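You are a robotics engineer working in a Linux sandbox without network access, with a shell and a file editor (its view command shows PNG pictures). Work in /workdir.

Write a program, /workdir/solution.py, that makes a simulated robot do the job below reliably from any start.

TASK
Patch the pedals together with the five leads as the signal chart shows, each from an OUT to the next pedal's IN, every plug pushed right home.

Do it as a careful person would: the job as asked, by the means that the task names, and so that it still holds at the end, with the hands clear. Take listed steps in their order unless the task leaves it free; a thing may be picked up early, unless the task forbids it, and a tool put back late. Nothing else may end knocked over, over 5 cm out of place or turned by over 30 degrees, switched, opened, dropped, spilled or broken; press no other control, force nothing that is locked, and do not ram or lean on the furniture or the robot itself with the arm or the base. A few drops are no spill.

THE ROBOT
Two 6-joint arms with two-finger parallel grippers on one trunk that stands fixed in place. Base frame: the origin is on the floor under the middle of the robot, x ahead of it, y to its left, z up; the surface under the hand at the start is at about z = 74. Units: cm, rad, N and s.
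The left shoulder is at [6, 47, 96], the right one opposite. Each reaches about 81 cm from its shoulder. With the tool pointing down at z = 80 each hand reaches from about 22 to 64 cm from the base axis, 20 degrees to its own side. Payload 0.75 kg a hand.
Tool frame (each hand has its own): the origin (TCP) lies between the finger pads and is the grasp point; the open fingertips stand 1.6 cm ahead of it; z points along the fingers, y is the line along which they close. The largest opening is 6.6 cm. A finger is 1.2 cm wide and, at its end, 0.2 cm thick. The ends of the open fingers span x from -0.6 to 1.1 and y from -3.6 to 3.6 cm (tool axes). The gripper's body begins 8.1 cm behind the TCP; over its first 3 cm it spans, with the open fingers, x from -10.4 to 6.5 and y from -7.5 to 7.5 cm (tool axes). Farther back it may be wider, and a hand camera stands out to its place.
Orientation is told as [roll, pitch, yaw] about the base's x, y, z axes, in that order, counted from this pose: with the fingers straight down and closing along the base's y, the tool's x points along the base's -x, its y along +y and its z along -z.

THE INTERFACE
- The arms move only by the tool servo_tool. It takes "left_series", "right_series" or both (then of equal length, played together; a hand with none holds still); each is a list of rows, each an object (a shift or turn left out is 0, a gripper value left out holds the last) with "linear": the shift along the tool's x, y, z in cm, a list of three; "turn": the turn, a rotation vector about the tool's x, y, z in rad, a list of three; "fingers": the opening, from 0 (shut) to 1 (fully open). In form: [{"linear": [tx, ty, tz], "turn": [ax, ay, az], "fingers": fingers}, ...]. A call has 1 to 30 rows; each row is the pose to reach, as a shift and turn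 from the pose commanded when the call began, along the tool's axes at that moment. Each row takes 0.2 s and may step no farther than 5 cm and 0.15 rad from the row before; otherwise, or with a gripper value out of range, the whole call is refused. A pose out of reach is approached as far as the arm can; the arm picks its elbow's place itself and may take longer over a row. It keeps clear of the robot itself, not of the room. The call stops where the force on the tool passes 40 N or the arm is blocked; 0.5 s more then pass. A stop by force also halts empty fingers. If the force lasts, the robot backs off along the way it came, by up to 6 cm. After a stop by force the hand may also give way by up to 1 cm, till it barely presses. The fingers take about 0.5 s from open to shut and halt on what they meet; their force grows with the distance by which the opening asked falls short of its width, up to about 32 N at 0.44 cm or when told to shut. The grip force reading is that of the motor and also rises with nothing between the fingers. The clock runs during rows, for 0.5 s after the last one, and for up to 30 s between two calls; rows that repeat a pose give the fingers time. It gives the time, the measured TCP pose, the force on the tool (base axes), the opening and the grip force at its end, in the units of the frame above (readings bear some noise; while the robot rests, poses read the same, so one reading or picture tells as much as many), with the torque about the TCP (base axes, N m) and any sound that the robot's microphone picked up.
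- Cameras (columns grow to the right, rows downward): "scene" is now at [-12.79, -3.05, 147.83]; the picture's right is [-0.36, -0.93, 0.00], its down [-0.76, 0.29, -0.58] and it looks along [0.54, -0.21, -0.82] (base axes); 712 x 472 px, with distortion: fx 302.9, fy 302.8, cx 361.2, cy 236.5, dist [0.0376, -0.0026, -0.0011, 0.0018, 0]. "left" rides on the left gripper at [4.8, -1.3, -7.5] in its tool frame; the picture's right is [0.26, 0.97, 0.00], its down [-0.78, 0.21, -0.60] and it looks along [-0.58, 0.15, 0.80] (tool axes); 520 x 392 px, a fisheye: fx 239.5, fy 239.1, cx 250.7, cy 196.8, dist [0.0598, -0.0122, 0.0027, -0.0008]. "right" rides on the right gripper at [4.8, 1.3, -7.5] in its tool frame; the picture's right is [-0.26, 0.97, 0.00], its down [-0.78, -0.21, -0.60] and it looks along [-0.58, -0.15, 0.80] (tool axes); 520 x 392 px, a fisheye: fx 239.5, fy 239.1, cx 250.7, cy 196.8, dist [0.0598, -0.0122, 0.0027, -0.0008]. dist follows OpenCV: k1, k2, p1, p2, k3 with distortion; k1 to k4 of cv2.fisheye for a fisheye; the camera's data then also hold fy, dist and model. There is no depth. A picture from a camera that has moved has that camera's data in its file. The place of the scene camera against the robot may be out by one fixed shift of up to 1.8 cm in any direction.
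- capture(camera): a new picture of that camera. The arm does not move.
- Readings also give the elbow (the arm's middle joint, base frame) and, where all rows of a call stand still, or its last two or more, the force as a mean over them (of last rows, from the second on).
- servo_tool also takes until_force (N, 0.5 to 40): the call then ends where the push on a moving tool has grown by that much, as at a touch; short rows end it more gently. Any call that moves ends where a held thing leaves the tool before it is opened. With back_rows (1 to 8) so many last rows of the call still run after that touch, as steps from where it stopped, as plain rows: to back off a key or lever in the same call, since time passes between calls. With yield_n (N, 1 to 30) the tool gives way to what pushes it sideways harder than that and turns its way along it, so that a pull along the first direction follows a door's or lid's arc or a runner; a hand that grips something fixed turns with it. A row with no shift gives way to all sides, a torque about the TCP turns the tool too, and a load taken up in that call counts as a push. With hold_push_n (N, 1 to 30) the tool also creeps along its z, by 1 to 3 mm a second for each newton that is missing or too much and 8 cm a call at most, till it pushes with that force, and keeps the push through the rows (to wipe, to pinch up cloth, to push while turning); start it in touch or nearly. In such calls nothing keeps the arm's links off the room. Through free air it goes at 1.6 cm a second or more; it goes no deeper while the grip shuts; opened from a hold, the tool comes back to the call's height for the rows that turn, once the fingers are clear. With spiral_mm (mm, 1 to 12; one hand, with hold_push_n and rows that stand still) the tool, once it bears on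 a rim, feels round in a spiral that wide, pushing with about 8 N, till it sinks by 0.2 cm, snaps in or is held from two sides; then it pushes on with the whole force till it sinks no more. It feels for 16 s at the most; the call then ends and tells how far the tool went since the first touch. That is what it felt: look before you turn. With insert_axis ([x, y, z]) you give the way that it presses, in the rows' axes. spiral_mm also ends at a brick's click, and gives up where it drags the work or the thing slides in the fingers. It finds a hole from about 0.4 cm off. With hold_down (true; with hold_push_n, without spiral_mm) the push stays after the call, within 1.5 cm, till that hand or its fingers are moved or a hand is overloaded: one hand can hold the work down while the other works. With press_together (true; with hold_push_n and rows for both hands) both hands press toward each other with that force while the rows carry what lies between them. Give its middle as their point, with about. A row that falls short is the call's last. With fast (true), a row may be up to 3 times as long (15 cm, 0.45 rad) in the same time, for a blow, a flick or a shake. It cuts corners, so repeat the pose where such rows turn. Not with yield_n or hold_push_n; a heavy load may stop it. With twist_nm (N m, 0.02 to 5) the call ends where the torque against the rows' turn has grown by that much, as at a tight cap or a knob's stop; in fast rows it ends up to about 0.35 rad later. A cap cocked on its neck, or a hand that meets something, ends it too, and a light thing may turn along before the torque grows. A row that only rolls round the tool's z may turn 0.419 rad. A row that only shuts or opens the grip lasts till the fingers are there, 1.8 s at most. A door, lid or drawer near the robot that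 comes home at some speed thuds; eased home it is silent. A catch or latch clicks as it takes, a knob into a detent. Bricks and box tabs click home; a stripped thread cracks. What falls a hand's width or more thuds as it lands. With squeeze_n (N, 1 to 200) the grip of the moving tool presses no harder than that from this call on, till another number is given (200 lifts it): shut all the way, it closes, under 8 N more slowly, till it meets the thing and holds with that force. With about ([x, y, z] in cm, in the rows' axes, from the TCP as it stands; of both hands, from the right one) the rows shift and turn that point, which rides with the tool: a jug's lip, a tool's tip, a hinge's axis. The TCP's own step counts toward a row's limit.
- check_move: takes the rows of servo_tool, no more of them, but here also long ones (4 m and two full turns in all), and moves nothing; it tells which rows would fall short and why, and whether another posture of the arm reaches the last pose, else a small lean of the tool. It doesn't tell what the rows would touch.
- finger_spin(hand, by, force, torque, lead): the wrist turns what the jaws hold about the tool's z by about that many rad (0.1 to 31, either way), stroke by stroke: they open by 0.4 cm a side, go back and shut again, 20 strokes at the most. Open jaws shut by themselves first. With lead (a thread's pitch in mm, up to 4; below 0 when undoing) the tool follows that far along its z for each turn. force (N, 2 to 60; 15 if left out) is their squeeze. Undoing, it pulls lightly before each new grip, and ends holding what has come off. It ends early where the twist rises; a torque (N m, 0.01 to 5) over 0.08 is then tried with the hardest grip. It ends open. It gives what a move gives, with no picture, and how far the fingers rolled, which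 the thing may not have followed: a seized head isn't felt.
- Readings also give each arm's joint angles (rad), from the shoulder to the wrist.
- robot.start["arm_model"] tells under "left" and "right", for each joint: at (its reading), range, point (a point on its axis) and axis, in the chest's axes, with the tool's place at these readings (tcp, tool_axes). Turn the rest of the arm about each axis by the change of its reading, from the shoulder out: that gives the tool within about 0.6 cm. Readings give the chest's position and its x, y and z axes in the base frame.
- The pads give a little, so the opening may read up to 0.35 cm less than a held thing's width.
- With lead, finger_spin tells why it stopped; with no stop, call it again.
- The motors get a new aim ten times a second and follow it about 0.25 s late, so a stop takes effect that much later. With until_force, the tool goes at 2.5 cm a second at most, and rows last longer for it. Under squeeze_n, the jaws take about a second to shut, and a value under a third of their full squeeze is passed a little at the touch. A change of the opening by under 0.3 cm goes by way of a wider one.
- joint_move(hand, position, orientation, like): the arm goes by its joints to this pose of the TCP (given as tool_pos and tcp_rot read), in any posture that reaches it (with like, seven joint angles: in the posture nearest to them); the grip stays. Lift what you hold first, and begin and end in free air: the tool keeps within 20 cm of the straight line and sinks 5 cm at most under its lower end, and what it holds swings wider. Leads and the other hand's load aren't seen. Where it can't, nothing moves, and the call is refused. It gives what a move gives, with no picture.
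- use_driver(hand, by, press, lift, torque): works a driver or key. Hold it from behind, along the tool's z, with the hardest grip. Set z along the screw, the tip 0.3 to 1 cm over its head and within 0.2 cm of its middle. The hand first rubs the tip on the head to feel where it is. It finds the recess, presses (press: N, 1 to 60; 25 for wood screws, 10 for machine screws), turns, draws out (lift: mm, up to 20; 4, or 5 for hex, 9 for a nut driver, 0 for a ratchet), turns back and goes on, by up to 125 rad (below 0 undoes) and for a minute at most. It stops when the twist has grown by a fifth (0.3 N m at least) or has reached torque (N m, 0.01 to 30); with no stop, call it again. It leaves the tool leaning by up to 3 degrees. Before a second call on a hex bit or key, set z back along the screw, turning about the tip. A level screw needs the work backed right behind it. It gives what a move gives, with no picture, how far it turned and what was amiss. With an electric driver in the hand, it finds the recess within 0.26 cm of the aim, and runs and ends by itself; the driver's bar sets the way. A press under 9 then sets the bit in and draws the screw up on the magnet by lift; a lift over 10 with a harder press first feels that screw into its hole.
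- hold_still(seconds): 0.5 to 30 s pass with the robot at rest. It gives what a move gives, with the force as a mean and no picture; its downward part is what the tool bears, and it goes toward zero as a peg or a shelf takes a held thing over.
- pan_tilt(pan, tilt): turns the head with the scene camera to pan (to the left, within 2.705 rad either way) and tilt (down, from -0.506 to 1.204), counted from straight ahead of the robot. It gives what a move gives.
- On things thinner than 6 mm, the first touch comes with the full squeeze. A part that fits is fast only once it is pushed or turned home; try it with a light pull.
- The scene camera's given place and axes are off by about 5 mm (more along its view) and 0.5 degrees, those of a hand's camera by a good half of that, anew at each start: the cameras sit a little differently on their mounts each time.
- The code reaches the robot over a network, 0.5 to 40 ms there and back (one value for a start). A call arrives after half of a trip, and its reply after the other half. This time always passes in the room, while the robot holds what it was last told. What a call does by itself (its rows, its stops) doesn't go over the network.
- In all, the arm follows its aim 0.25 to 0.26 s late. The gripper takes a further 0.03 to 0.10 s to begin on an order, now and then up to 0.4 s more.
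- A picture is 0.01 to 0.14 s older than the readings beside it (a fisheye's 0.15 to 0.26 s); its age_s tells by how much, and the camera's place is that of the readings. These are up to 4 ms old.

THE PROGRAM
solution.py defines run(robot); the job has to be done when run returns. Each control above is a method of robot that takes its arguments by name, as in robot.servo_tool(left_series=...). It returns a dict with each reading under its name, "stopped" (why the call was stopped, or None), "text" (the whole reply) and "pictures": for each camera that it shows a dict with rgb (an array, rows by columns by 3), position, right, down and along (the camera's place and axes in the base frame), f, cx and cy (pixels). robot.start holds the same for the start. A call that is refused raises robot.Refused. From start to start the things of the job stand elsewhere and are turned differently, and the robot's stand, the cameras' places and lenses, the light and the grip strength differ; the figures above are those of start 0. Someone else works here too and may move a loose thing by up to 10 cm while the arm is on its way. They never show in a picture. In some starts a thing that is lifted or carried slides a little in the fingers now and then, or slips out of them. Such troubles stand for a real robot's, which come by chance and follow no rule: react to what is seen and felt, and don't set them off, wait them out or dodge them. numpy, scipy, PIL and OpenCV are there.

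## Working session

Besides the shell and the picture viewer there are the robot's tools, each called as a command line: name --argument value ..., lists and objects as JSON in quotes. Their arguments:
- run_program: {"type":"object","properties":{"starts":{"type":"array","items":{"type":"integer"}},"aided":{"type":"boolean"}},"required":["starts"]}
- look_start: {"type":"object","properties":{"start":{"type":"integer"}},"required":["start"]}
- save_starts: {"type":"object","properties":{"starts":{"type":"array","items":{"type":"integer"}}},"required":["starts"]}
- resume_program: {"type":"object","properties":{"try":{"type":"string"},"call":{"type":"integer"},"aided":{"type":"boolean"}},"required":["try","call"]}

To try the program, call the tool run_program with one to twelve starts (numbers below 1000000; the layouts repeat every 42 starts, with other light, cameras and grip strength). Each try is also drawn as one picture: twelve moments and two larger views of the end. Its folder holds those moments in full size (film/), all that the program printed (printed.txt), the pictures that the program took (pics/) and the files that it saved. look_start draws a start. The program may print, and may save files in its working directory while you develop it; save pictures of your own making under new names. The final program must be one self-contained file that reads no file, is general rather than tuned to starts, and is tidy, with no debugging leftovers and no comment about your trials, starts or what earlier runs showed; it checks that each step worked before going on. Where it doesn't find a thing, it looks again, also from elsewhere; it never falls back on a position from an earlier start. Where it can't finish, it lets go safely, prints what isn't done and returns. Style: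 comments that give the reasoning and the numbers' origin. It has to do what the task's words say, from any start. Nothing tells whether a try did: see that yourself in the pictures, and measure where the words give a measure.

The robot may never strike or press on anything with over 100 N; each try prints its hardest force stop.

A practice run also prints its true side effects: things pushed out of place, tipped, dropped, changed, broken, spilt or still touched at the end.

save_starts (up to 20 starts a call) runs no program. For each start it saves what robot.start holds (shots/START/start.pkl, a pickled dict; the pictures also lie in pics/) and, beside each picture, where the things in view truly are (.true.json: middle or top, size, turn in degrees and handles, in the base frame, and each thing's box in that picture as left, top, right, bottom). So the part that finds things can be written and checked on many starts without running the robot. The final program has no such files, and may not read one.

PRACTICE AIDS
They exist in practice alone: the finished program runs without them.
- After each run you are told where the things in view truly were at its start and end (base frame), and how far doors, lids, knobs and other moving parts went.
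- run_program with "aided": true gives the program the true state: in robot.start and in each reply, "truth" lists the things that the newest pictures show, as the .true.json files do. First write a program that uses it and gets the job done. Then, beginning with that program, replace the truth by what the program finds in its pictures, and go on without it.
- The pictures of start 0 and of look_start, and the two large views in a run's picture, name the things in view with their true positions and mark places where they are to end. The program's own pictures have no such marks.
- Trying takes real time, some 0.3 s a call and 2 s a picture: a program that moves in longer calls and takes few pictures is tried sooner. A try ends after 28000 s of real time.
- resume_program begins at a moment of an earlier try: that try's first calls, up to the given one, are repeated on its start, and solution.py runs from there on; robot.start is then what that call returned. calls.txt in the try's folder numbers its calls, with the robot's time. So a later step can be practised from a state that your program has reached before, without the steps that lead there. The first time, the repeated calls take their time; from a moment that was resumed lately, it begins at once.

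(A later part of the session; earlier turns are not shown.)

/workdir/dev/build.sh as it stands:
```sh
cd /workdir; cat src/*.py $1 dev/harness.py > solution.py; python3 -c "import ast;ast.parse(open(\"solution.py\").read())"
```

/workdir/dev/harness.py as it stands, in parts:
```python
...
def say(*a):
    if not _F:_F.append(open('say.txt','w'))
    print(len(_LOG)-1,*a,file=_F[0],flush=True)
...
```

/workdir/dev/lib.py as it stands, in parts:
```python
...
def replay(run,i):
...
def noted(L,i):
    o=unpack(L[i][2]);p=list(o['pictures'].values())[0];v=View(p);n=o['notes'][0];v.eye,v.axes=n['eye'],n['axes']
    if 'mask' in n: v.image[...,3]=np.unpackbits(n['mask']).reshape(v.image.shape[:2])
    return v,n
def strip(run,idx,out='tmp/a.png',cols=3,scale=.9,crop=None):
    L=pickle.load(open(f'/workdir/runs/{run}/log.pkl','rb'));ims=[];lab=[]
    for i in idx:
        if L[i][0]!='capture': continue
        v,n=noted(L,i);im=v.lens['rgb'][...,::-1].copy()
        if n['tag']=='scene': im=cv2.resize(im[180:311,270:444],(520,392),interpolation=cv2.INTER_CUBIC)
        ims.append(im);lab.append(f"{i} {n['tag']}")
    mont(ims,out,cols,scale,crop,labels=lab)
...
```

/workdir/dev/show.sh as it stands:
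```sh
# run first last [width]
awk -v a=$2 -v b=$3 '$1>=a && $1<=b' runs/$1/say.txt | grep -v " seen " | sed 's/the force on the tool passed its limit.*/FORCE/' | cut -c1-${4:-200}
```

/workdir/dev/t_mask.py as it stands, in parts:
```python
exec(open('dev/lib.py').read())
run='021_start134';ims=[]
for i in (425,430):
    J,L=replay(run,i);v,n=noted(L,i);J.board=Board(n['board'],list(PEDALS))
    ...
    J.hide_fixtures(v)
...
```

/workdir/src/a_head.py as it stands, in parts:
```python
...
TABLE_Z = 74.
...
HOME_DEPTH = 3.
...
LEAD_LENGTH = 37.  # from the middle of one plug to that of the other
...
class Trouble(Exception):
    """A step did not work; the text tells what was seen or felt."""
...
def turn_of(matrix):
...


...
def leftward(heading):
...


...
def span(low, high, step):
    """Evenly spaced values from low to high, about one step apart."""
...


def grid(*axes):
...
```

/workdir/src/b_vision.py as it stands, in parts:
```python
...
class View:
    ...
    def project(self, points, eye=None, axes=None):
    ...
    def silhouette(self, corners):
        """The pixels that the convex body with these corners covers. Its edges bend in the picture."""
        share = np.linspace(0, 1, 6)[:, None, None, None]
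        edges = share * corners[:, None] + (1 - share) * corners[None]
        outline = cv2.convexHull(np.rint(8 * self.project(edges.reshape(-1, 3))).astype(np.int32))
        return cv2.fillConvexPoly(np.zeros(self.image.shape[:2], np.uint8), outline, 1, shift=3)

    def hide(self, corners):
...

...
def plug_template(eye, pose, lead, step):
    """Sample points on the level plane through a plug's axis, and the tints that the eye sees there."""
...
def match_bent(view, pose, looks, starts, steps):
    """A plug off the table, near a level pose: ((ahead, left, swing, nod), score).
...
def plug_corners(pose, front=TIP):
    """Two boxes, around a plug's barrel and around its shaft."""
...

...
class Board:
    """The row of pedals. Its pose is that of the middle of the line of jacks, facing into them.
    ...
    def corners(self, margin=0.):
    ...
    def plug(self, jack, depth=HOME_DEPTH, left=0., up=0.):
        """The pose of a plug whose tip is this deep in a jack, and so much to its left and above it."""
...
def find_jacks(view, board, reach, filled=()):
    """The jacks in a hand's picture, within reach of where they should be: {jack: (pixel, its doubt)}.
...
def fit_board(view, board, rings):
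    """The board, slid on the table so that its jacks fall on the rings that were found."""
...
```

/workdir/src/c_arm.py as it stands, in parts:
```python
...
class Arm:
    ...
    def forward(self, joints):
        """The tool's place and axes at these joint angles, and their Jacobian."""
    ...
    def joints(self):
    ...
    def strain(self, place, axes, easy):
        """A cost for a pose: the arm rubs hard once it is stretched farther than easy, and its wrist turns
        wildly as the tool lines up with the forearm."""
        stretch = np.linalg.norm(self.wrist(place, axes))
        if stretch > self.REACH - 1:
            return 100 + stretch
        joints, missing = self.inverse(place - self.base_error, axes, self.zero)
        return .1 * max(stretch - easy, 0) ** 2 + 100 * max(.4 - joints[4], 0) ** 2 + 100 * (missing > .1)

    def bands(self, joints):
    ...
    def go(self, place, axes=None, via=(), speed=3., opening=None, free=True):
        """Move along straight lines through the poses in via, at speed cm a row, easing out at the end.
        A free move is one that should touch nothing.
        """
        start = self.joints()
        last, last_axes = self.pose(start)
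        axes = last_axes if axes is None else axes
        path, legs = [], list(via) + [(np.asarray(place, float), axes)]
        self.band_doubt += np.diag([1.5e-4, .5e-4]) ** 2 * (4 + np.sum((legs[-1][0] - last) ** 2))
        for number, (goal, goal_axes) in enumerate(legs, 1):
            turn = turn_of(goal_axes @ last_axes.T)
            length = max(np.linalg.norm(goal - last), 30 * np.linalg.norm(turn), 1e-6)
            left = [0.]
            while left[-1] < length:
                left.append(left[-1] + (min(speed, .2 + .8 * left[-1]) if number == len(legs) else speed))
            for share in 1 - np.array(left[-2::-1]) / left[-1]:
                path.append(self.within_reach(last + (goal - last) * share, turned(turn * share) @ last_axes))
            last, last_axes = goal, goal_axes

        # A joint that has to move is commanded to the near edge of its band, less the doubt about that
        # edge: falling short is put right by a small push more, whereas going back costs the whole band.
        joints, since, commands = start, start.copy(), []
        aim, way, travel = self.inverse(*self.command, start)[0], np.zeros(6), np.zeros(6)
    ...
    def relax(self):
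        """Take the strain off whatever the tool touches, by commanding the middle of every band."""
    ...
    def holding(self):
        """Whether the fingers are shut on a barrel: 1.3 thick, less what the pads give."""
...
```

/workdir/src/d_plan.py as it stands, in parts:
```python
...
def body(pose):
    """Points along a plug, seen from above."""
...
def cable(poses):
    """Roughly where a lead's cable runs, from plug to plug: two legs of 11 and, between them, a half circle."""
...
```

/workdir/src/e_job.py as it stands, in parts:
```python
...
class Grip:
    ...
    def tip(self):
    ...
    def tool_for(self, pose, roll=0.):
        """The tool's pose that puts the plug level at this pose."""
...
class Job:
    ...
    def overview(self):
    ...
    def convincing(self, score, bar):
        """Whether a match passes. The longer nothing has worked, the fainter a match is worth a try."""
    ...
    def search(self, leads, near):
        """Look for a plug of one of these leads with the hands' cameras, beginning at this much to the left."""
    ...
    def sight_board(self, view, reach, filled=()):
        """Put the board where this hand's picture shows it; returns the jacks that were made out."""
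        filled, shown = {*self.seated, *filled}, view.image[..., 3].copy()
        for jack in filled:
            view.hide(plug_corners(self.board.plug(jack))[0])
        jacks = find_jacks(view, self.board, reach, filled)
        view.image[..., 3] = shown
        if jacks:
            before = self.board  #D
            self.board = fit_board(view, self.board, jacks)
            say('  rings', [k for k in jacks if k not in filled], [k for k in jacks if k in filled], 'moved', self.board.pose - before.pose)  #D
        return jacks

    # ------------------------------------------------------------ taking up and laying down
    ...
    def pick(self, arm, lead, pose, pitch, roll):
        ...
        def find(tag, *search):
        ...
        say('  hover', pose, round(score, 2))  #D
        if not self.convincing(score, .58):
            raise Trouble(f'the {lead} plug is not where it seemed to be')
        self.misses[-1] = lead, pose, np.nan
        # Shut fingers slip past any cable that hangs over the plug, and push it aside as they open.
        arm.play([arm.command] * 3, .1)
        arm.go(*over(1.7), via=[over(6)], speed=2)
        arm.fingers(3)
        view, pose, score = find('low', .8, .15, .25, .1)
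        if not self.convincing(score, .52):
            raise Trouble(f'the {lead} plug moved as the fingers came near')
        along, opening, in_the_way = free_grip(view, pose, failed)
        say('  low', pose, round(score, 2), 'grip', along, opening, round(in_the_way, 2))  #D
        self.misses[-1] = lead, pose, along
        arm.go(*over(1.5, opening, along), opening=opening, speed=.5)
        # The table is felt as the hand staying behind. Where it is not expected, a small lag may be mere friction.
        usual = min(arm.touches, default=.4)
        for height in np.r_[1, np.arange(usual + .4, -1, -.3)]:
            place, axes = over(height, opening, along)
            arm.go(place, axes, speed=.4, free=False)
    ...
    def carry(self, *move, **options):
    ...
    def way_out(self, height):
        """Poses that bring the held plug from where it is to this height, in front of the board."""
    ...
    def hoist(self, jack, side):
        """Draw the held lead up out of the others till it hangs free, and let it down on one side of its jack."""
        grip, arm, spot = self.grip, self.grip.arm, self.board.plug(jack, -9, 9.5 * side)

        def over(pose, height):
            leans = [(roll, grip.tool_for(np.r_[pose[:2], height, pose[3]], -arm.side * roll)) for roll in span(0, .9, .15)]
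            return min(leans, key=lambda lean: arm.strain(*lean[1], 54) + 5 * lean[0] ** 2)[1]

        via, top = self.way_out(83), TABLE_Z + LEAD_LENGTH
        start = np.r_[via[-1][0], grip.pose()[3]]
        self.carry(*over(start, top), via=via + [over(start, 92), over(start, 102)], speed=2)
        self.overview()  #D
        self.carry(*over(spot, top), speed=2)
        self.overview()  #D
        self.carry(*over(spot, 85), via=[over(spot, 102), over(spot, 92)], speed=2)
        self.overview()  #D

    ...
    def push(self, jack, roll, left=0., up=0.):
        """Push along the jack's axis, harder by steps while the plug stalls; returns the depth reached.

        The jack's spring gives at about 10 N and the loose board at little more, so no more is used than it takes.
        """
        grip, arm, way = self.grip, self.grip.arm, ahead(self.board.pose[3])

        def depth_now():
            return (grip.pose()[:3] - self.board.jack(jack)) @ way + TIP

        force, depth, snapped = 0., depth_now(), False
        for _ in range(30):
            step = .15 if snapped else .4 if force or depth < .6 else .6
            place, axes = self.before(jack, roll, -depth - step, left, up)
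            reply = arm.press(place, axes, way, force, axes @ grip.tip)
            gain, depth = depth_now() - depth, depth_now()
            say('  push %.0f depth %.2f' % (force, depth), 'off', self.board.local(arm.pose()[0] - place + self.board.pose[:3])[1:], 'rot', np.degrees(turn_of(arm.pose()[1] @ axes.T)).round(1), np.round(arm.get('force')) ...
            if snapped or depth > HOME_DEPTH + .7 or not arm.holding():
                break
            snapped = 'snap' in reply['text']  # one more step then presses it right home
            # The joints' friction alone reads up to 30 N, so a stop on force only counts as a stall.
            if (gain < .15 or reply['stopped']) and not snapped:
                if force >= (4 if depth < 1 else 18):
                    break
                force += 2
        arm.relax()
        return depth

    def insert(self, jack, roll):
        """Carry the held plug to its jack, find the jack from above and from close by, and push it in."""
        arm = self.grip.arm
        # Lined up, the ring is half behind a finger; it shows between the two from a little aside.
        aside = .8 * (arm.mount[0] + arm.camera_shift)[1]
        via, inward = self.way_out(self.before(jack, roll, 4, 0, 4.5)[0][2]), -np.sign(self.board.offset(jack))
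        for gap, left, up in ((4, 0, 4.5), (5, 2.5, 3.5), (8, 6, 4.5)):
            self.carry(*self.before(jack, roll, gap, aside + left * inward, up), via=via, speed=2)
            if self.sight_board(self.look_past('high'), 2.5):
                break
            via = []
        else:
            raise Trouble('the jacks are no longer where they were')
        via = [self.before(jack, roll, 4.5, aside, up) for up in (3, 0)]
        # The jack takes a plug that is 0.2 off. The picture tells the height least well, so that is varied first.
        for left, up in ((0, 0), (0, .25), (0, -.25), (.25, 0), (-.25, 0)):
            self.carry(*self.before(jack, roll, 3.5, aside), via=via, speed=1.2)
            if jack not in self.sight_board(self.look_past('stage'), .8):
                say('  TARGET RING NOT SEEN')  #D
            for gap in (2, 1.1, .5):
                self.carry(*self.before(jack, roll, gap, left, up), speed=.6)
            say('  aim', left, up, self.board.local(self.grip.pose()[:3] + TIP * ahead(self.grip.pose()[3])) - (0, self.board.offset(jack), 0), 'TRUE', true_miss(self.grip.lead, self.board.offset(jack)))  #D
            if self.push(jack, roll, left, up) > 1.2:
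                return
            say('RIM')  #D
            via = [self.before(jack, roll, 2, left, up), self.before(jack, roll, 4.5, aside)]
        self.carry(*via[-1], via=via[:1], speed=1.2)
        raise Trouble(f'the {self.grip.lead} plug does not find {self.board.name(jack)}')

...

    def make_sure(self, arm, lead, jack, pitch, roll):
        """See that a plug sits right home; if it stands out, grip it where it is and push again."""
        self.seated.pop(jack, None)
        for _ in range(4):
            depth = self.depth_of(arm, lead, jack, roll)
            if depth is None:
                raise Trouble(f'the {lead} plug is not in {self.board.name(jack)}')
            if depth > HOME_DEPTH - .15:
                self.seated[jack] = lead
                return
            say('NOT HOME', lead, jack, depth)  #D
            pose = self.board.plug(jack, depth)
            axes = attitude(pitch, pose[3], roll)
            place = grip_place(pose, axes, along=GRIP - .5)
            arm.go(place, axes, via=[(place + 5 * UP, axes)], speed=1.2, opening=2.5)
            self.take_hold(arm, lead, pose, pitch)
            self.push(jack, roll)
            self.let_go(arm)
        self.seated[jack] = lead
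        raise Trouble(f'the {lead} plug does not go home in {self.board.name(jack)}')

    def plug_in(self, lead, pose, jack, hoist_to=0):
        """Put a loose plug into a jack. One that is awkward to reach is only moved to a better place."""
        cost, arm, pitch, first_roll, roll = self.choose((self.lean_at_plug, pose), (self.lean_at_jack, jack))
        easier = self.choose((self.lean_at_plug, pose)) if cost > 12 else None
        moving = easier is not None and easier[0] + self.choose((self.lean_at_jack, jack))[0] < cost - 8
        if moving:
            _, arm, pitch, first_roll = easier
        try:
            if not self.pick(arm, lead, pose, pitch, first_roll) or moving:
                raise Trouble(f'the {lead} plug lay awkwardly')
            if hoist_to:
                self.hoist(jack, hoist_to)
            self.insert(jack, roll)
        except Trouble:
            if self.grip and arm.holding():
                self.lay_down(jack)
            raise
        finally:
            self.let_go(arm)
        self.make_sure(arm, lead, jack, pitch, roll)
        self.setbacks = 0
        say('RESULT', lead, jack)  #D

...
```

```bash
cd /workdir && grep -h " board " runs/021_start162/say.txt | cut -c1-100; sh dev/show.sh 021_start162 340 547 150 | grep -v " to \[" | awk '!/push/ || ($1>425 && $1<450)' | head -120
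```

```text
32 board 0.95 [0. 0. 0. 0.] [(49.0, -10.2, 78.5, -1.0, 0)]
33 board 0.95 [0. 0. 0. 0.] [(49.0, -10.2, 78.5, -1.0, 0)]
81 board 0.95 [ 0. -0.  0.  0.] [(49.0, -10.2, 78.5, -1.0, 0)]
123 board 0.95 [ 0.02  0.    0.   -0.  ] [(49.0, -10.2, 78.5, -1.0, 0)]
170 board 0.95 [ 0.03 -0.    0.    0.  ] [(49.0, -10.2, 78.5, -1.0, 0)]
212 board 0.95 [ 0.01  0.02  0.   -0.  ] [(49.0, -10.2, 78.5, -1.0, 0)]
256 board 0.95 [0.01 0.01 0.   0.  ] [(49.0, -10.2, 78.5, -1.0, 0)]
298 board 0.95 [ 0.01 -0.01  0.    0.  ] [(49.0, -10.2, 78.5, -1.0, 0)]
346 board 0.95 [ 0.02 -0.01  0.    0.  ] [(49.0, -10.2, 78.5, -1.0, 0)]
359 board 0.95 [ 0.02 -0.01  0.    0.  ] [(49.0, -10.2, 78.5, -1.0, 0)]
404 board 0.95 [ 0.01  0.01  0.   -0.  ] [(49.0, -10.2, 78.5, -1.0, 0)]
449 board 0.93 [ 1.35  0.18  0.   -0.04] [(50.4, -10.3, 78.5, -3.0, 0)]
511 board 0.92 [ 2.12  0.32  0.   -0.07] [(51.1, -10.3, 78.5, -5.0, 0)]
344   rings [4] [5, 6, 7] moved [-0.51  0.17  0.   -0.01]
344   seat 5 [ 0.03 -0.19 -0.03  0.  ] 0.67 TRUE d 3.05 l 0.05 v 0.00 yaw 1 tilt 90
344 RESULT yellow 5
346 board 0.95 [ 0.02 -0.01  0.    0.  ] [(49.0, -10.2, 78.5, -1.0, 0)]
346 choose [(0.1, 'left', array([18.,  0., -0.]))]
348   hover [29.67  6.97 74.65  0.88] 0.79
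352   low [30.17  6.87 74.65  0.91] 0.77 grip -1.5 2.5 0.0
356   touch 1.32 usual 0.40
357 TROUBLE something kept the fingers from the yellow plug
359 board 0.95 [ 0.02 -0.01  0.    0.  ] [(49.0, -10.2, 78.5, -1.0, 0)]
359 choose [(0.1, 'left', array([18.,  0., -0.]))]
361   hover [30.04  6.8  74.65  0.91] 0.79
365   low [30.14  6.87 74.65  0.91] 0.78 grip -1.2 2.5 0.0
373   touch 0.31 usual 0.40
375   held 1.2 [-0.05  0.06 -0.01  0.  ] 0.71 [(31.0, 6.2, 74.7, 51.0, 90), (42.6, -7.3, 78.6, 0.0, 90)]
377   in hand 0.00 nod -0.01 score 0.66 
377   rings [] [6, 7] moved [ 0.03 -0.26  0.   -0.  ]
379   in hand 0.00 nod -0.01 score 0.70 
379   rings [2] [3, 6, 7] moved [-0.    0.3   0.   -0.01]
382   aim 0 0 [-0.5  -0.14 -0.08] TRUE d -0.57 l -0.13 v 0.00 yaw -1 tilt 90
397      | heard: snap
402   rings [0, 1] [2, 3] moved [-0.19 -0.08  0.    0.01]
402   seat 2 [ 0.18 -0.06 -0.01  0.  ] 0.67 TRUE d 3.03 l -0.01 v 0.00 yaw 0 tilt 90
402 RESULT yellow 2
404 board 0.95 [ 0.01  0.01  0.   -0.  ] [(49.0, -10.2, 78.5, -1.0, 0)]
404 plan 0.9 red 0 4  snag [0]
404 choose [(9.2, 'left', array([ -3.,   0., -30.]))]
406   hover [25.19 13.82 74.65  0.28] 0.86
410   low [25.32 13.87 74.65  0.28] 0.8 grip -1.5 2.5 0.0
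416   touch 0.41 usual 0.31
418   held 1.15 [-0.05  0.06  0.01  0.  ] 0.76 [(24.5, 18.4, 74.6, 20.0, 90), (26.2, 13.3, 74.7, 17.0, 91)]
420   in hand 0.00 nod -0.02 score 0.74 
420   rings [4] [5] moved [ 0.1  -0.27  0.    0.  ]
422   in hand 0.00 nod -0.02 score 0.80 
422   rings [4] [5] moved [0.07 0.04 0.   0.  ]
425   aim 0 0 [-0.54  0.06 -0.24] TRUE d -0.52 l 0.13 v -0.20 yaw 0 tilt 90
426   push 0 depth -0.17 off [ 0.11 -0.13] rot [ 0.2  0.2 -0.2] [-8. 11.  2.] TRUE d -0.12 l 0.13 v -0.10 yaw 0 tilt 90
427   push 0 depth 0.22 off [-0.01 -0.07] rot [ 0.  -0.1 -0.2] [-14.  12.   3.] TRUE d 0.29 l 0.04 v -0.06 yaw 0 tilt 91
428   push 0 depth 0.45 off [-0.05 -0.06] rot [-0.1 -0.  -0.5] [-12.  13.   3.] TRUE d 0.49 l -0.06 v -0.06 yaw 0 tilt 91
429   push 0 depth 0.65 off [-0.05 -0.06] rot [-0.1 -0.  -0.5] [-13.  12.   3.] TRUE d 0.69 l -0.05 v -0.06 yaw 0 tilt 91
430   push 0 depth 0.94 off [-0.08 -0.08] rot [-0.  -0.  -0.7] [-14.  13.   3.] TRUE d 0.99 l -0.05 v -0.06 yaw 0 tilt 91
431   push 0 depth 1.08 off [-0.07 -0.06] rot [ 0.1  0.1 -0.7] [-17.  16.   4.] TRUE d 1.09 l -0.05 v 0.00 yaw 0 tilt 90
432   push 2 depth 1.28 off [-0.1  -0.07] rot [ 0.3  0.1 -0.4] [-16.  14.   3.] TRUE d 1.29 l -0.04 v -0.06 yaw 0 tilt 91
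433   push 2 depth 1.56 off [-0.11 -0.08] rot [ 0.2 -0.  -0.1] [-17.  15.   2.] TRUE d 1.59 l -0.04 v -0.06 yaw 0 tilt 91
434   push 2 depth 1.66 off [-0.1  -0.06] rot [ 0.2 -0.  -0.1] [-15.  13.   4.] TRUE d 1.69 l -0.04 v -0.06 yaw 0 tilt 91
435   push 4 depth 1.81 off [-0.12 -0.08] rot [ 0.2  0.  -0.1] [-17.  12.   4.] TRUE d 1.89 l -0.03 v -0.06 yaw 0 tilt 91
436   push 4 depth 1.85 off [-0.14 -0.08] rot [0.1 0.1 0.1] [-20.  15.   5.] TRUE d 1.89 l -0.03 v -0.06 yaw 0 tilt 91
437   push 6 depth 1.92 off [-0.17 -0.1 ] rot [ 0.2  0.1 -0. ] [-26.  20.   5.] TRUE d 1.99 l -0.03 v -0.06 yaw 0 tilt 91
438   push 8 depth 2.04 off [-0.2  -0.14] rot [0.3 0.2 0. ] [-15.   6.   7.] TRUE d 1.99 l -0.07 v -0.16 yaw 1 tilt 91
439      | stopped in row 3 (left hand): FORCE
439   push 10 depth 2.08 off [-0.21 -0.11] rot [0.4 0.5 0.3] [-3.  5.  3.] TRUE d 2.09 l -0.07 v -0.16 yaw 1 tilt 91
440      | stopped in row 4 (left hand): FORCE
440   push 12 depth 2.59 off [-0.15  0.01] rot [ 0.4 -0.6  0.5] [-1.  1.  2.] TRUE d 2.18 l -0.03 v 0.00 yaw 2 tilt 90
441      | stopped in row 4 (left hand): FORCE
441   push 14 depth 4.05 off [0.22 0.11] rot [ 0.2 -1.9  0.9] [ 16. -13.  -0.] TRUE d 2.45 l 0.10 v 0.16 yaw 1 tilt 89
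447   rings [] [4, 5, 6, 7] moved [ 1.08  0.31  0.   -0.01]
447   seat 4 [ 0.08 -0.1  -0.06  0.  ] 0.58 TRUE d 2.45 l 0.04 v 0.00 yaw 0 tilt 90
447 RESULT red 4
449 board 0.93 [ 1.35  0.18  0.   -0.04] [(50.4, -10.3, 78.5, -3.0, 0)]
449 choose [(1.9, 'left', array([11.,  9., -0.]))]
451   hover [24.83 14.46 74.65  1.49] 0.81
455   low [24.85 14.56 74.65  1.5 ] 0.81 grip -1.5 2.5 0.0
461   touch 0.41 usual 0.31
463   held 1.21 [0.03 0.07 0.   0.  ] 0.8 [(26.1, 13.9, 74.8, 86.0, 90), (43.7, -3.5, 78.6, -3.0, 90)]
466   in hand 0.03 nod 0.01 score 0.71 
466   rings [] [4, 5] moved [-0.01 -0.09  0.    0.  ]
468   in hand 0.03 nod 0.01 score 0.69 
468   rings [1] [4, 5] moved [ 0.02  0.09  0.   -0.  ]
471   aim 0 0 [-0.59  0.07 -0.04] TRUE d -0.73 l 0.09 v 0.14 yaw 0 tilt 91
493   rings [] [1, 2, 3] moved [ 0.87 -0.04  0.   -0.01]
493   seat 1 [-0.32  0.04 -0.04  0.  ] 0.57 TRUE d 2.33 l 0.02 v 0.00 yaw 1 tilt 90
493 NOT HOME red 1 2.675
496   held 1.16 [0.08 0.04 0.01 0.  ] 0.58 [(45.7, 11.4, 78.6, -4.0, 90), (44.5, -3.3, 78.6, -5.0, 90)]
504      | heard: snap
509   rings [0] [1, 2, 3] moved [-0.02  0.05  0.   -0.01]
509   seat 1 [ 0.13 -0.1  -0.01  0.  ] 0.61 TRUE d 3.03 l 0.02 v -0.06 yaw 0 tilt 91
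509 RESULT red 1
511 board 0.92 [ 2.12  0.32  0.   -0.07] [(51.1, -10.3, 78.5, -5.0, 0)]
513   rings [0] [1, 2, 3] moved [-0.03 -0.05  0.   -0.  ]
513   seat 1 [ 0.15 -0.11 -0.01  0.  ] 0.61 TRUE d 3.03 l 0.02 v -0.06 yaw 0 tilt 91
515   rings [0] [1, 2, 3] moved [ 0.05 -0.02  0.    0.  ]
515   seat 2 [ 0.15 -0.05 -0.01  0.  ] 0.65 TRUE d 3.02 l -0.01 v 0.00 yaw 0 tilt 90
517   rings [] [2, 3, 4, 5] moved [-0.   -0.01  0.   -0.  ]
517   seat 3 [ 0.08 -0.08 -0.01  0.  ] 0.76 TRUE d 2.93 l -0.03 v 0.00 yaw 0 tilt 90
520   rings [] [2, 3, 4, 5] moved [ 0.11  0.26  0.   -0.  ]
520   seat 4 [-0.45 -0.13 -0.05  0.  ] 0.7 TRUE d 2.41 l 0.01 v 0.00 yaw 0 tilt 90
520 NOT HOME red 4 2.5500000000000003
523   held 1.19 [ 0.25 -0.09 -0.02  0.  ] 0.67 [(46.5, 11.4, 78.6, -5.0, 91), (44.6, -3.3, 78.6, -6.0, 90)]
529      | heard: snap
534   rings [] [2, 3, 4, 5] moved [0.06 0.06 0.   0.  ]
534   seat 4 [ 0.08 -0.14 -0.05  0.  ] 0.66 TRUE d 3.01 l -0.00 v -0.06 yaw -1 tilt 91
536   rings [] [2, 3, 4, 5, 6, 7] moved [ 0.   -0.09  0.   -0.  ]
536   seat 5 [ 0.13 -0.1  -0.05  0.  ] 0.68 TRUE d 3.03 l -0.01 v 0.00 yaw -1 tilt 90
538   rings [] [4, 5, 6, 7] moved [-0.07 -0.03  0.    0.  ]
538   seat 6 [ 0.1  -0.05 -0.02  0.  ] 0.8 TRUE d 3.02 l 0.02 v 0.00 yaw 0 tilt 90
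540   rings [9] [4, 5, 6, 7, 8] moved [-0.12 -0.1   0.    0.  ]
540   seat 7 [0.15 0.03 0.   0.  ] 0.82 TRUE d 3.03 l 0.01 v 0.00 yaw 0 tilt 90
542   rings [9] [6, 7, 8] moved [-0.06  0.08  0.   -0.  ]
542   seat 8 [ 0.15 -0.09 -0.01  0.  ] 0.74 TRUE d 3.02 l -0.01 v 0.00 yaw 0 tilt 90
544   rings [9] [8] moved [-0.15  0.1   0.   -0.  ]
544   seat 10 [ 0.2   0.01 -0.01  0.  ] 0.8 TRUE d 2.92 l 0.05 v 0.00 yaw 0 tilt 90
546   rings [9] [] moved [0.04 0.04 0.   0.  ]
546   seat 11 [ 0.13 -0.04 -0.02  0.  ] 0.77 TRUE d 2.93 l 0.03 v 0.00 yaw 0 tilt 90
```

```bash
cd /workdir && sh dev/show.sh 021_start162 471 530 150 | grep  "push\|FORCE\|snap" ; cat > dev/t_push.py <<'EOF'
import glob,re,sys,numpy as np
np.set_printoptions(linewidth=200,suppress=True,precision=2)
R=[]
for run in sorted(sum((glob.glob(f'/workdir/runs/{r}_*') for r in sys.argv[1:]),[])):
    cur=[];snap=False;ch=''
    for l in open(run+'/say.txt'):
        if 'choose' in l: ch=l.split('choose')[1].strip()
        if 'snap' in l: snap=len(cur)
        m=re.search(r'push (\d+) depth (\S+) off \[(.*?)\] rot \[(.*?)\] \[(.*?)\] TRUE d (\S+) l (\S+) v (\S+)',l)
        if m: cur.append(np.r_[float(m[1]),float(m[2]),np.array(m[3].split(),float),np.array(m[4].split(),float),float(m[6])])
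        if ' seat ' in l and cur:
            c=np.array(cur);k=snap if snap else len(c)-1
            j=int(l.split()[2]);slide=(c[-1,1]-c[-1,7])-np.median((c[:,1]-c[:,7])[:5])
            pre=c[max(k-3,0):k]
            R.append((run[-12:],int(l.split()[0]),j,c[k,0],bool(snap),slide,pre[:,2:7].mean(0),c[:5,2:7].mean(0),ch));cur=[];snap=False
F=np.array([r[3] for r in R]);print(len(R),np.unique(F,return_counts=True))
S=np.array([r[5] for r in R]);print('slide',np.percentile(S,[5,50,75,90,95,99]))
for r in R:
    if r[5]>.45 or not r[4] or r[3]>=14: print(*r[:5],'slide %.2f'%r[5],r[6],r[8])
X=np.array([r[6] for r in R]);print('corr',[round(np.corrcoef(F,np.abs(X[:,k]))[0,1],2) for k in range(5)],[round(np.corrcoef(F,X[:,k])[0,1],2) for k in range(5)],X.mean(0),X.std(0))
for j in range(1,12): 
    m=np.array([r[2]==j for r in R])
    if m.any(): print(j,m.sum(),'F %.1f'%F[m].mean(),'slide %.2f %.2f'%(S[m].mean(),S[m].max()))
EOF
python3 dev/t_push.py 020 021
```

```text
472   push 0 depth -0.24 off [-0.    0.13] rot [ 0.1 -0.1 -0. ] [-10.  11.   2.] TRUE d -0.42 l 0.01 v 0.40 yaw 0 tilt 90
473   push 0 depth 0.08 off [0.14 0.04] rot [ 0.1 -0.1 -0. ] [-8.  9.  2.] TRUE d -0.03 l 0.23 v 0.30 yaw 0 tilt 90
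474   push 0 depth 0.28 off [0.1  0.02] rot [ 0.1  0.  -0. ] [-10.  11.   2.] TRUE d 0.17 l 0.14 v 0.30 yaw 0 tilt 90
475   push 0 depth 0.35 off [ 0.05 -0.08] rot [ 0.3  0.2 -0.1] [-12.  10.   2.] TRUE d 0.17 l 0.14 v 0.20 yaw 0 tilt 90
476   push 2 depth 0.53 off [ 0.03 -0.13] rot [ 0.4  0.5 -0. ] [-10.   8.   1.] TRUE d 0.37 l 0.15 v 0.10 yaw 0 tilt 90
477   push 2 depth 0.60 off [ 0.03 -0.2 ] rot [ 0.3  0.4 -0. ] [-12.  10.   3.] TRUE d 0.48 l 0.06 v 0.10 yaw 0 tilt 90
478   push 4 depth 1.25 off [ 0.07 -0.09] rot [ 0.1  0.1 -0.1] [-6.  3.  1.] TRUE d 1.07 l 0.15 v 0.22 yaw 1 tilt 88
479   push 4 depth 1.50 off [ 0.07 -0.1 ] rot [ 0.3  0.2 -0. ] [-18.  12.   1.] TRUE d 1.37 l 0.16 v 0.22 yaw 1 tilt 88
480   push 4 depth 1.69 off [ 0.03 -0.11] rot [0.1 0.1 0.2] [-16.  11.   1.] TRUE d 1.57 l 0.18 v 0.22 yaw 1 tilt 88
481   push 4 depth 1.87 off [ 0.04 -0.13] rot [0.2 0.1 0.1] [-17.  12.   2.] TRUE d 1.67 l 0.18 v 0.22 yaw 1 tilt 88
482   push 4 depth 2.03 off [ 0.   -0.14] rot [0.2 0.2 0.2] [-19.  14.   2.] TRUE d 1.88 l 0.09 v 0.22 yaw 1 tilt 88
483   push 4 depth 2.07 off [-0.01 -0.16] rot [ 0.2  0.3 -0.1] [-20.  14.   3.] TRUE d 1.88 l 0.09 v 0.22 yaw 1 tilt 88
484   push 6 depth 2.16 off [-0.02 -0.19] rot [0.  0.4 0.2] [-10.   2.   4.] TRUE d 1.98 l 0.10 v 0.22 yaw 1 tilt 88
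485   push 8 depth 2.28 off [-0.02 -0.2 ] rot [0.3 0.5 0. ] [-26.  16.   2.] TRUE d 2.08 l 0.10 v 0.16 yaw 1 tilt 89
486   push 10 depth 2.61 off [ 0.03 -0.2 ] rot [-0.1  0.   0. ] [-16.   6.   2.] TRUE d 1.91 l 0.04 v 0.16 yaw 2 tilt 89
487   push 10 depth 3.02 off [ 0.09 -0.16] rot [-0.1 -0.2 -0. ] [-25.  16.  -1.] TRUE d 2.20 l 0.16 v 0.22 yaw 2 tilt 88
488   push 10 depth 3.44 off [ 0.15 -0.17] rot [-0.1 -0.3 -0.1] [-25.  14.  -0.] TRUE d 2.50 l 0.19 v 0.22 yaw 2 tilt 88
489   push 10 depth 3.89 off [ 0.19 -0.18] rot [ 0.  -0.3 -0.2] [-26.  16.  -1.] TRUE d 2.32 l 0.14 v 0.22 yaw 3 tilt 88
497   push 0 depth 2.77 off [ 0.1 -0.1] rot [ 0.3  0.7 -0.1] [-20.  16.   7.] TRUE d 2.33 l 0.02 v -0.16 yaw 1 tilt 91
498   push 2 depth 2.77 off [ 0.09 -0.1 ] rot [ 0.4  0.8 -0.2] [-22.  17.   7.] TRUE d 2.33 l 0.02 v -0.16 yaw 1 tilt 91
499   push 4 depth 2.82 off [ 0.08 -0.13] rot [ 0.4  0.8 -0.1] [-12.   5.   9.] TRUE d 2.43 l 0.03 v -0.16 yaw 1 tilt 91
500   push 6 depth 2.88 off [ 0.08 -0.12] rot [0.3 0.7 0. ] [-20.  12.   7.] TRUE d 2.43 l 0.03 v -0.16 yaw 1 tilt 91
501   push 8 depth 2.94 off [ 0.07 -0.14] rot [0.4 0.6 0.1] [-22.  13.   6.] TRUE d 2.53 l 0.03 v -0.16 yaw 1 tilt 91
502   push 10 depth 3.12 off [ 0.1 -0.1] rot [ 0.2  0.4 -0.1] [-22.  11.   5.] TRUE d 2.63 l -0.02 v -0.16 yaw 0 tilt 91
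503   push 10 depth 3.37 off [ 0.1 -0.1] rot [ 0.   0.2 -0.2] [-23.  12.   4.] TRUE d 2.83 l -0.00 v -0.06 yaw 0 tilt 91
504      | heard: snap
504   push 10 depth 3.56 off [ 0.11 -0.1 ] rot [ 0.   0.1 -0.1] [-29.  20.   6.] TRUE d 3.03 l -0.08 v -0.06 yaw 0 tilt 91
505   push 10 depth 3.58 off [ 0.12 -0.09] rot [ 0.   0.1 -0.1] [-29.  18.   4.] TRUE d 3.03 l -0.02 v -0.06 yaw 1 tilt 91
524   push 0 depth 2.82 off [ 0.17 -0.05] rot [ 0.2  0.8 -0.4] [-20. -22.   7.] TRUE d 2.40 l -0.02 v -0.16 yaw -2 tilt 91
525   push 2 depth 2.82 off [ 0.17 -0.06] rot [ 0.1  0.8 -0.5] [-13.  -8.   7.] TRUE d 2.50 l -0.01 v -0.16 yaw -2 tilt 91
526   push 4 depth 2.84 off [ 0.17 -0.06] rot [ 0.1  0.8 -0.5] [-20. -15.   6.] TRUE d 2.50 l -0.01 v -0.16 yaw -2 tilt 91
527   push 6 depth 2.93 off [ 0.1  -0.09] rot [-0.   0.7 -0.1] [-18. -12.   6.] TRUE d 2.61 l -0.04 v -0.16 yaw -1 tilt 91
528   push 8 depth 3.11 off [ 0.08 -0.06] rot [-0.   0.5 -0.1] [-23. -14.   5.] TRUE d 2.71 l -0.03 v -0.16 yaw -1 tilt 91
529      | heard: snap
529   push 8 depth 3.39 off [ 0.09 -0.03] rot [ 0.2  0.3 -0.3] [-25. -17.   4.] TRUE d 3.01 l -0.00 v -0.06 yaw -1 tilt 91
530   push 8 depth 3.39 off [ 0.1  -0.02] rot [ 0.1  0.4 -0.4] [-23. -17.   6.] TRUE d 3.01 l -0.00 v -0.06 yaw -1 tilt 91
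213 (array([ 6.,  8., 10., 12., 14., 16.]), array([ 20, 108,  66,  13,   5,   1]))
slide [-0.04  0.03  0.07  0.11  0.18  1.39]
/020_start62 125 6 14.0 True slide 0.03 [-0.09 -0.02 -0.03  0.27 -0.17] [(3.8, 'left', array([ 18.,   0., -30.]))]
/020_start75 396 11 8.0 True slide 0.62 [ 0.07 -0.14  0.07  0.33 -0.03] [(0.0, 'right', array([18.,  0.,  0.]))]
/020_start90 306 11 12.0 True slide 0.93 [ 0.06 -0.24 -0.27  0.43 -0.2 ] [(5.4, 'right', array([ 4.,  9., 10.]))]
/020_start95 497 4 10.0 True slide 1.24 [ 0.02 -0.06  0.13  0.37  0.27] [(3.1, 'left', array([-3.,  0., -0.]))]
/020_start96 296 1 12.0 False slide 1.84 [-0.01 -0.1  -0.17  0.2   0.47] [(1.6, 'left', array([11.,  9., -0.]))]
/020_start96 312 1 10.0 True slide 0.87 [ 0.01  0.15 -0.2   0.07  0.3 ] [(1.6, 'left', array([11.,  9., -0.]))]
021_start145 416 4 14.0 True slide -0.01 [-0.18 -0.23 -0.13  0.67  0.03] [(2.8, 'left', array([ 18.,  -9., -20.]))]
021_start162 447 4 14.0 False slide 1.65 [-0.19 -0.08  0.37  0.03  0.27] [(9.2, 'left', array([ -3.,   0., -30.]))]
021_start162 493 1 10.0 False slide 1.41 [ 0.09 -0.18 -0.1  -0.17 -0.03] [(1.9, 'left', array([11.,  9., -0.]))]
/021_start43 82 7 14.0 True slide -0.01 [-0.06 -0.23  0.2   0.5   0.  ] [(0.1, 'left', array([18.,  0., -0.]))]
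/021_start43 415 6 14.0 True slide -0.09 [-0.02 -0.01  0.13  0.5   0.5 ] [(2.1, 'left', array([11., -9., -0.]))]
/021_start73 77 7 16.0 True slide 0.03 [ 0.05 -0.04  0.17  0.4  -0.33] [(5.0, 'right', array([25.,  0., 30.]))]
corr [np.float64(0.19), np.float64(-0.01), np.float64(0.03), np.float64(-0.17), np.float64(-0.12)] [np.float64(-0.11), np.float64(0.04), np.float64(0.04), np.float64(-0.17), np.float64(-0.01)] [ 0.01 -0.1  -0.    0.38  0.03] [0.07 0.07 0.15 0.16 0.26]
1 23 F 8.7 slide 0.21 1.84
2 21 F 8.3 slide 0.03 0.12
3 21 F 8.2 slide 0.04 0.36
4 23 F 9.0 slide 0.15 1.65
5 19 F 9.5 slide 0.03 0.11
6 20 F 9.9 slide 0.02 0.09
7 22 F 9.4 slide 0.01 0.08
8 21 F 8.7 slide 0.05 0.16
10 22 F 8.5 slide 0.06 0.35
11 21 F 8.5 slide 0.11 0.93
```

```bash
cd /workdir && cp -r src dev/src_v3 && python3 - <<'EOF'
import re
def sub(f,a,b):
    s=open(f).read();assert s.count(a)==1,(f,a,s.count(a));open(f,'w').write(s.replace(a,b))
sub('src/b_vision.py','''        edges = share * corners[:, None] + (1 - share) * corners[None]
        outline = cv2.convexHull(np.rint(8 * self.project(edges.reshape(-1, 3))).astype(np.int32))
        return cv2.fillConvexPoly(np.zeros(self.image.shape[:2], np.uint8), outline, 1, shift=3)
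''','''        edges = (share * corners[:, None] + (1 - share) * corners[None]).reshape(-1, 3)
        # The lens model would fold what lies behind the camera back into the picture.
        edges = edges[(edges - self.eye) @ self.axes[:, 2] > .05 * np.linalg.norm(edges - self.eye, axis=1)]
        covered = np.zeros(self.image.shape[:2], np.uint8)
        if len(edges):
            cv2.fillConvexPoly(covered, cv2.convexHull(np.rint(8 * self.project(edges)).astype(np.int32)), 1, shift=3)
        return covered
''')
sub('src/c_arm.py','''        """A cost for a pose: the arm rubs hard once it is stretched farther than easy, and its wrist turns
        wildly as the tool lines up with the forearm."""''','''        """A cost for a pose: the arm rubs hard once it is stretched farther than easy, its wrist turns
        wildly as the tool lines up with the forearm, and its last joint ends at 3.05."""''')
sub('src/c_arm.py','''        return .1 * max(stretch - easy, 0) ** 2 + 100 * max(.4 - joints[4], 0) ** 2 + 100 * (missing > .1)
''','''        excess = np.maximum([stretch - easy, .4 - joints[4], abs(joints[5]) - 2.5], 0)
        return excess ** 2 @ (.1, 100, 50) + 100 * (missing > .1)
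''')
sub('src/c_arm.py','''            turn = turn_of(goal_axes @ last_axes.T)
            length = max(np.linalg.norm(goal - last), 30 * np.linalg.norm(turn), 1e-6)
''','''            turn = turn_of(goal_axes @ last_axes.T)
            if abs(start[5]) > 1.5 and np.sign(start[5]) * turn @ self.forward(start)[2][3:, 5] > 2:
                turn *= 1 - 2 * np.pi / np.linalg.norm(turn)  # the short way round leads into the last joint's end
            length = max(np.linalg.norm(goal - last), 30 * np.linalg.norm(turn), 1e-6)
''')
sub('src/e_job.py','''        grip, arm, spot = self.grip, self.grip.arm, self.board.plug(jack, -9, 9.5 * side)

        def over(pose, height):
            leans = [(roll, grip.tool_for(np.r_[pose[:2], height, pose[3]], -arm.side * roll)) for roll in span(0, .9, .15)]
            return min(leans, key=lambda lean: arm.strain(*lean[1], 54) + 5 * lean[0] ** 2)[1]

        via, top = self.way_out(83), TABLE_Z + LEAD_LENGTH
        start = np.r_[via[-1][0], grip.pose()[3]]
        self.carry(*over(start, top), via=via + [over(start, 92), over(start, 102)], speed=2)
        self.overview()  #D
        self.carry(*over(spot, top), speed=2)
        self.overview()  #D
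        self.carry(*over(spot, 85), via=[over(spot, 102), over(spot, 92)], speed=2)
''','''        grip, arm = self.grip, self.grip.arm

        def over(pose, height):
            leans = {roll: grip.tool_for(np.r_[pose[:2], height, pose[3]], -arm.side * roll) for roll in span(0, .9, .15)}
            return leans[min(leans, key=lambda roll: arm.strain(*leans[roll], 54) + 5 * roll ** 2)]

        via, top = self.way_out(83), TABLE_Z + LEAD_LENGTH
        start = np.r_[via[-1][0], grip.pose()[3]]
        self.carry(*over(start, top), via=via + [over(start, 92), over(start, 102)], speed=2)
        self.overview()  #D
        self.carry(*over(self.board.plug(jack, -8, 16 * side), top), speed=2)
        self.overview()  #D
        # The tail plug lands on its tip. Drawn toward the jack then, it lies down pointing away from the cable.
        down = [over(self.board.plug(jack, -8, aside * side), height)
                for aside, height in ((15, top - 2), (8, top - 8), (6, 94), (6, 85))]
        self.carry(*down[-1], via=down[:-1], speed=2)
''')
sub('src/e_job.py','''        view, pose, score = find('low', .8, .15, .25, .1)
        if not self.convincing(score, .52):
            raise Trouble(f'the {lead} plug moved as the fingers came near')
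''','''        for _ in range(3):
            aimed = pose
            view, pose, score = find('low', 1.2, .15, .25, .1)
            if not self.convincing(score, .52):
                raise Trouble(f'the {lead} plug moved as the fingers came near')
            if np.abs((body(pose) - body(aimed)) @ leftward(pose[3])[:2]).max() < .5:
                break
            say('  LOW AGAIN', pose - aimed)  #D
            arm.go(*over(1.9), speed=.8)
''')
sub('src/e_job.py','''        """Push along the jack's axis, harder by steps while the plug stalls; returns the depth reached.
''','''        """Push along the jack's axis, harder by steps while the plug stalls: (depth reached, whether it snapped).
''')
sub('src/e_job.py','''        force, depth, snapped = 0., depth_now(), False
''','''        force, depth, snapped = 0., depth_now(), False
        limit = max(HOME_DEPTH + .45, depth + 1)  # with no snap by then, it is the board that moves
''')
sub('src/e_job.py','''            if snapped or depth > HOME_DEPTH + .7 or not arm.holding():
                break
            snapped = 'snap' in reply['text']  # one more step then presses it right home
            # The joints' friction alone reads up to 30 N, so a stop on force only counts as a stall.
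            if (gain < .15 or reply['stopped']) and not snapped:
                if force >= (4 if depth < 1 else 18):
                    break
                force += 2
        arm.relax()
        return depth
''','''            if snapped or not arm.holding():
                break
            snapped = 'snap' in reply['text']  # one more step then presses it right home
            # The joints' friction alone reads up to 30 N, so a stop on force is no reason to give up.
            stalled = gain < .15
            if not snapped and (depth > limit or stalled and force >= (4 if depth < 1 else 18)):
                break
            force += 2 * (stalled and not snapped)
        arm.relax()
        return depth, snapped
''')
sub('src/e_job.py','''            if self.push(jack, roll, left, up) > 1.2:
                return
''','''            depth, snapped = self.push(jack, roll, left, up)
            if depth > 1.2:
                return snapped
''')
sub('src/e_job.py','''        """Carry the held plug to its jack, find the jack from above and from close by, and push it in."""''',
'''        """Take the held plug to its jack, find that from above and close by, and push; returns if it snapped."""''')
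sub('src/e_job.py','''    def make_sure(self, arm, lead, jack, pitch, roll):
        """See that a plug sits right home; if it stands out, grip it where it is and push again."""
        self.seated.pop(jack, None)
        for _ in range(4):
''','''    def make_sure(self, arm, lead, jack, pitch, roll, snapped=True):
        """See that a plug sits right home; if it stands out or has not snapped, grip it there and push again."""
        self.seated.pop(jack, None)
        for pushes in range(4):
''')
sub('src/e_job.py','''            if depth > HOME_DEPTH - .15:
''','''            if depth > HOME_DEPTH - .15 and (snapped or pushes):
''')
sub('src/e_job.py','''            self.insert(jack, roll)
        except''','''            snapped = self.insert(jack, roll)
        except''')
sub('src/e_job.py','''        self.make_sure(arm, lead, jack, pitch, roll)
        self.setbacks''','''        self.make_sure(arm, lead, jack, pitch, roll, snapped)
        self.setbacks''')
sub('src/e_job.py','''        for jack in filled:
            view.hide(plug_corners(self.board.plug(jack))[0])
        jacks = find_jacks(view, self.board, reach, filled)
        view.image[..., 3] = shown
        if jacks:
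            before = self.board  #D
            self.board = fit_board(view, self.board, jacks)
            say('  rings', [k for k in jacks if k not in filled], [k for k in jacks if k in filled], 'moved', self.board.pose - before.pose)  #D
        return jacks
''','''        for _ in range(3):  # the templates and masks fit only once the board's pose is nearly right
            before = self.board
            for jack in filled:
                view.hide(plug_corners(before.plug(jack))[0])
            jacks = find_jacks(view, before, reach, filled)
            view.image[..., 3] = shown
            if jacks:
                self.board = fit_board(view, before, jacks)
                say('  rings', [k for k in jacks if k not in filled], [k for k in jacks if k in filled], 'moved', self.board.pose - before.pose)  #D
            if all(np.linalg.norm(self.board.jack(jack) - before.jack(jack)) < .5 for jack in jacks):
                break
        return jacks
''')
EOF
cat > dev/t_seat.py <<'EOF'
exec(open('dev/lib.py').read())
def say(*a): print(*a)
note=lambda **k:None
for run,i,lead,jack,seated in (('021_start162',447,'red',4,[2,3,5,6,7,8,10,11]),('021_start162',493,'red',1,[2,3,4,5,6,7,8,10,11])):
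    J,L=replay(run,i);v,n=noted(L,i);J.board=Board(n['board'],['TUNER','FUZZ','CHORUS','DRIVE','REVERB','ECHO']);J.seated={k:'x' for k in seated}
    J.sight_board(v,1.5,[jack])
    points, tints = plug_template(v.eye, J.board.plug(jack), lead, .1);outside = points[:, 0] < .1
    print(match_bent(v, J.board.plug(jack), [(points[outside], tints[outside])],grid(span(-2.6, .4, .2), [0], [0], [0]), (.1, .05, .02, 0)))
EOF
python3 dev/t_seat.py; python3 dev/t_mask.py; grep -h " seat " runs/021_*/say.txt runs/020_*/say.txt| sed 's/\[ */ /' | awk '{for(i=1;i<=NF;i++) if($i=="d") print $4, $(i+1), $4+3-$(i+1)}' | sort -k3 -n | awk '{a[NR]=$0} END{for(i=1;i<=4;i++)print a[i];print "..",a[int(NR*.1)],"|",a[int(NR*.5)],"|",a[int(NR*.9)];for(i=NR-4;i<=NR;i++)print a[i]}'
```

```text
  rings [] [4, 5, 6, 7] moved [ 1.08  0.31  0.   -0.01]
  rings [] [4, 5, 6, 7] moved [ 0.21 -0.07  0.   -0.01]
(array([-0.17, -0.05, -0.05,  0.  ]), 0.5791958570480347)
  rings [] [1, 2, 3] moved [ 0.87 -0.04  0.   -0.01]
  rings [] [1, 2, 3] moved [ 0.04  0.09  0.   -0.  ]
(array([-0.4 , -0.06, -0.04,  0.  ]), 0.566498875617981)
(array([45.05, 34.31, 74.65,  0.94]), 0.7899728417396545) (array([45.05, 34.31, 74.65,  0.94]), 0.7899728417396545)
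(array([45.  , 34.31, 74.65,  0.94]), 0.793109655380249) (array([45.  , 34.31, 74.65,  0.94]), 0.793109655380249)
0.1 3.20 -0.1
-0.05 3.03 -0.08
0.13 3.20 -0.07
0.08 3.13 -0.05
.. 0.08 3.05 0.03 | -0.45 2.41 0.14 | 0.13 2.86 0.27
0.2 2.81 0.39
0.23 2.83 0.4
0.25 2.83 0.42
0.35 2.80 0.55
0.08 2.45 0.63
```

```bash
cd /workdir && sh dev/build.sh && python3 -c "import ast;ast.parse(open('solution.py').read())"
```

```text
(no output)
```

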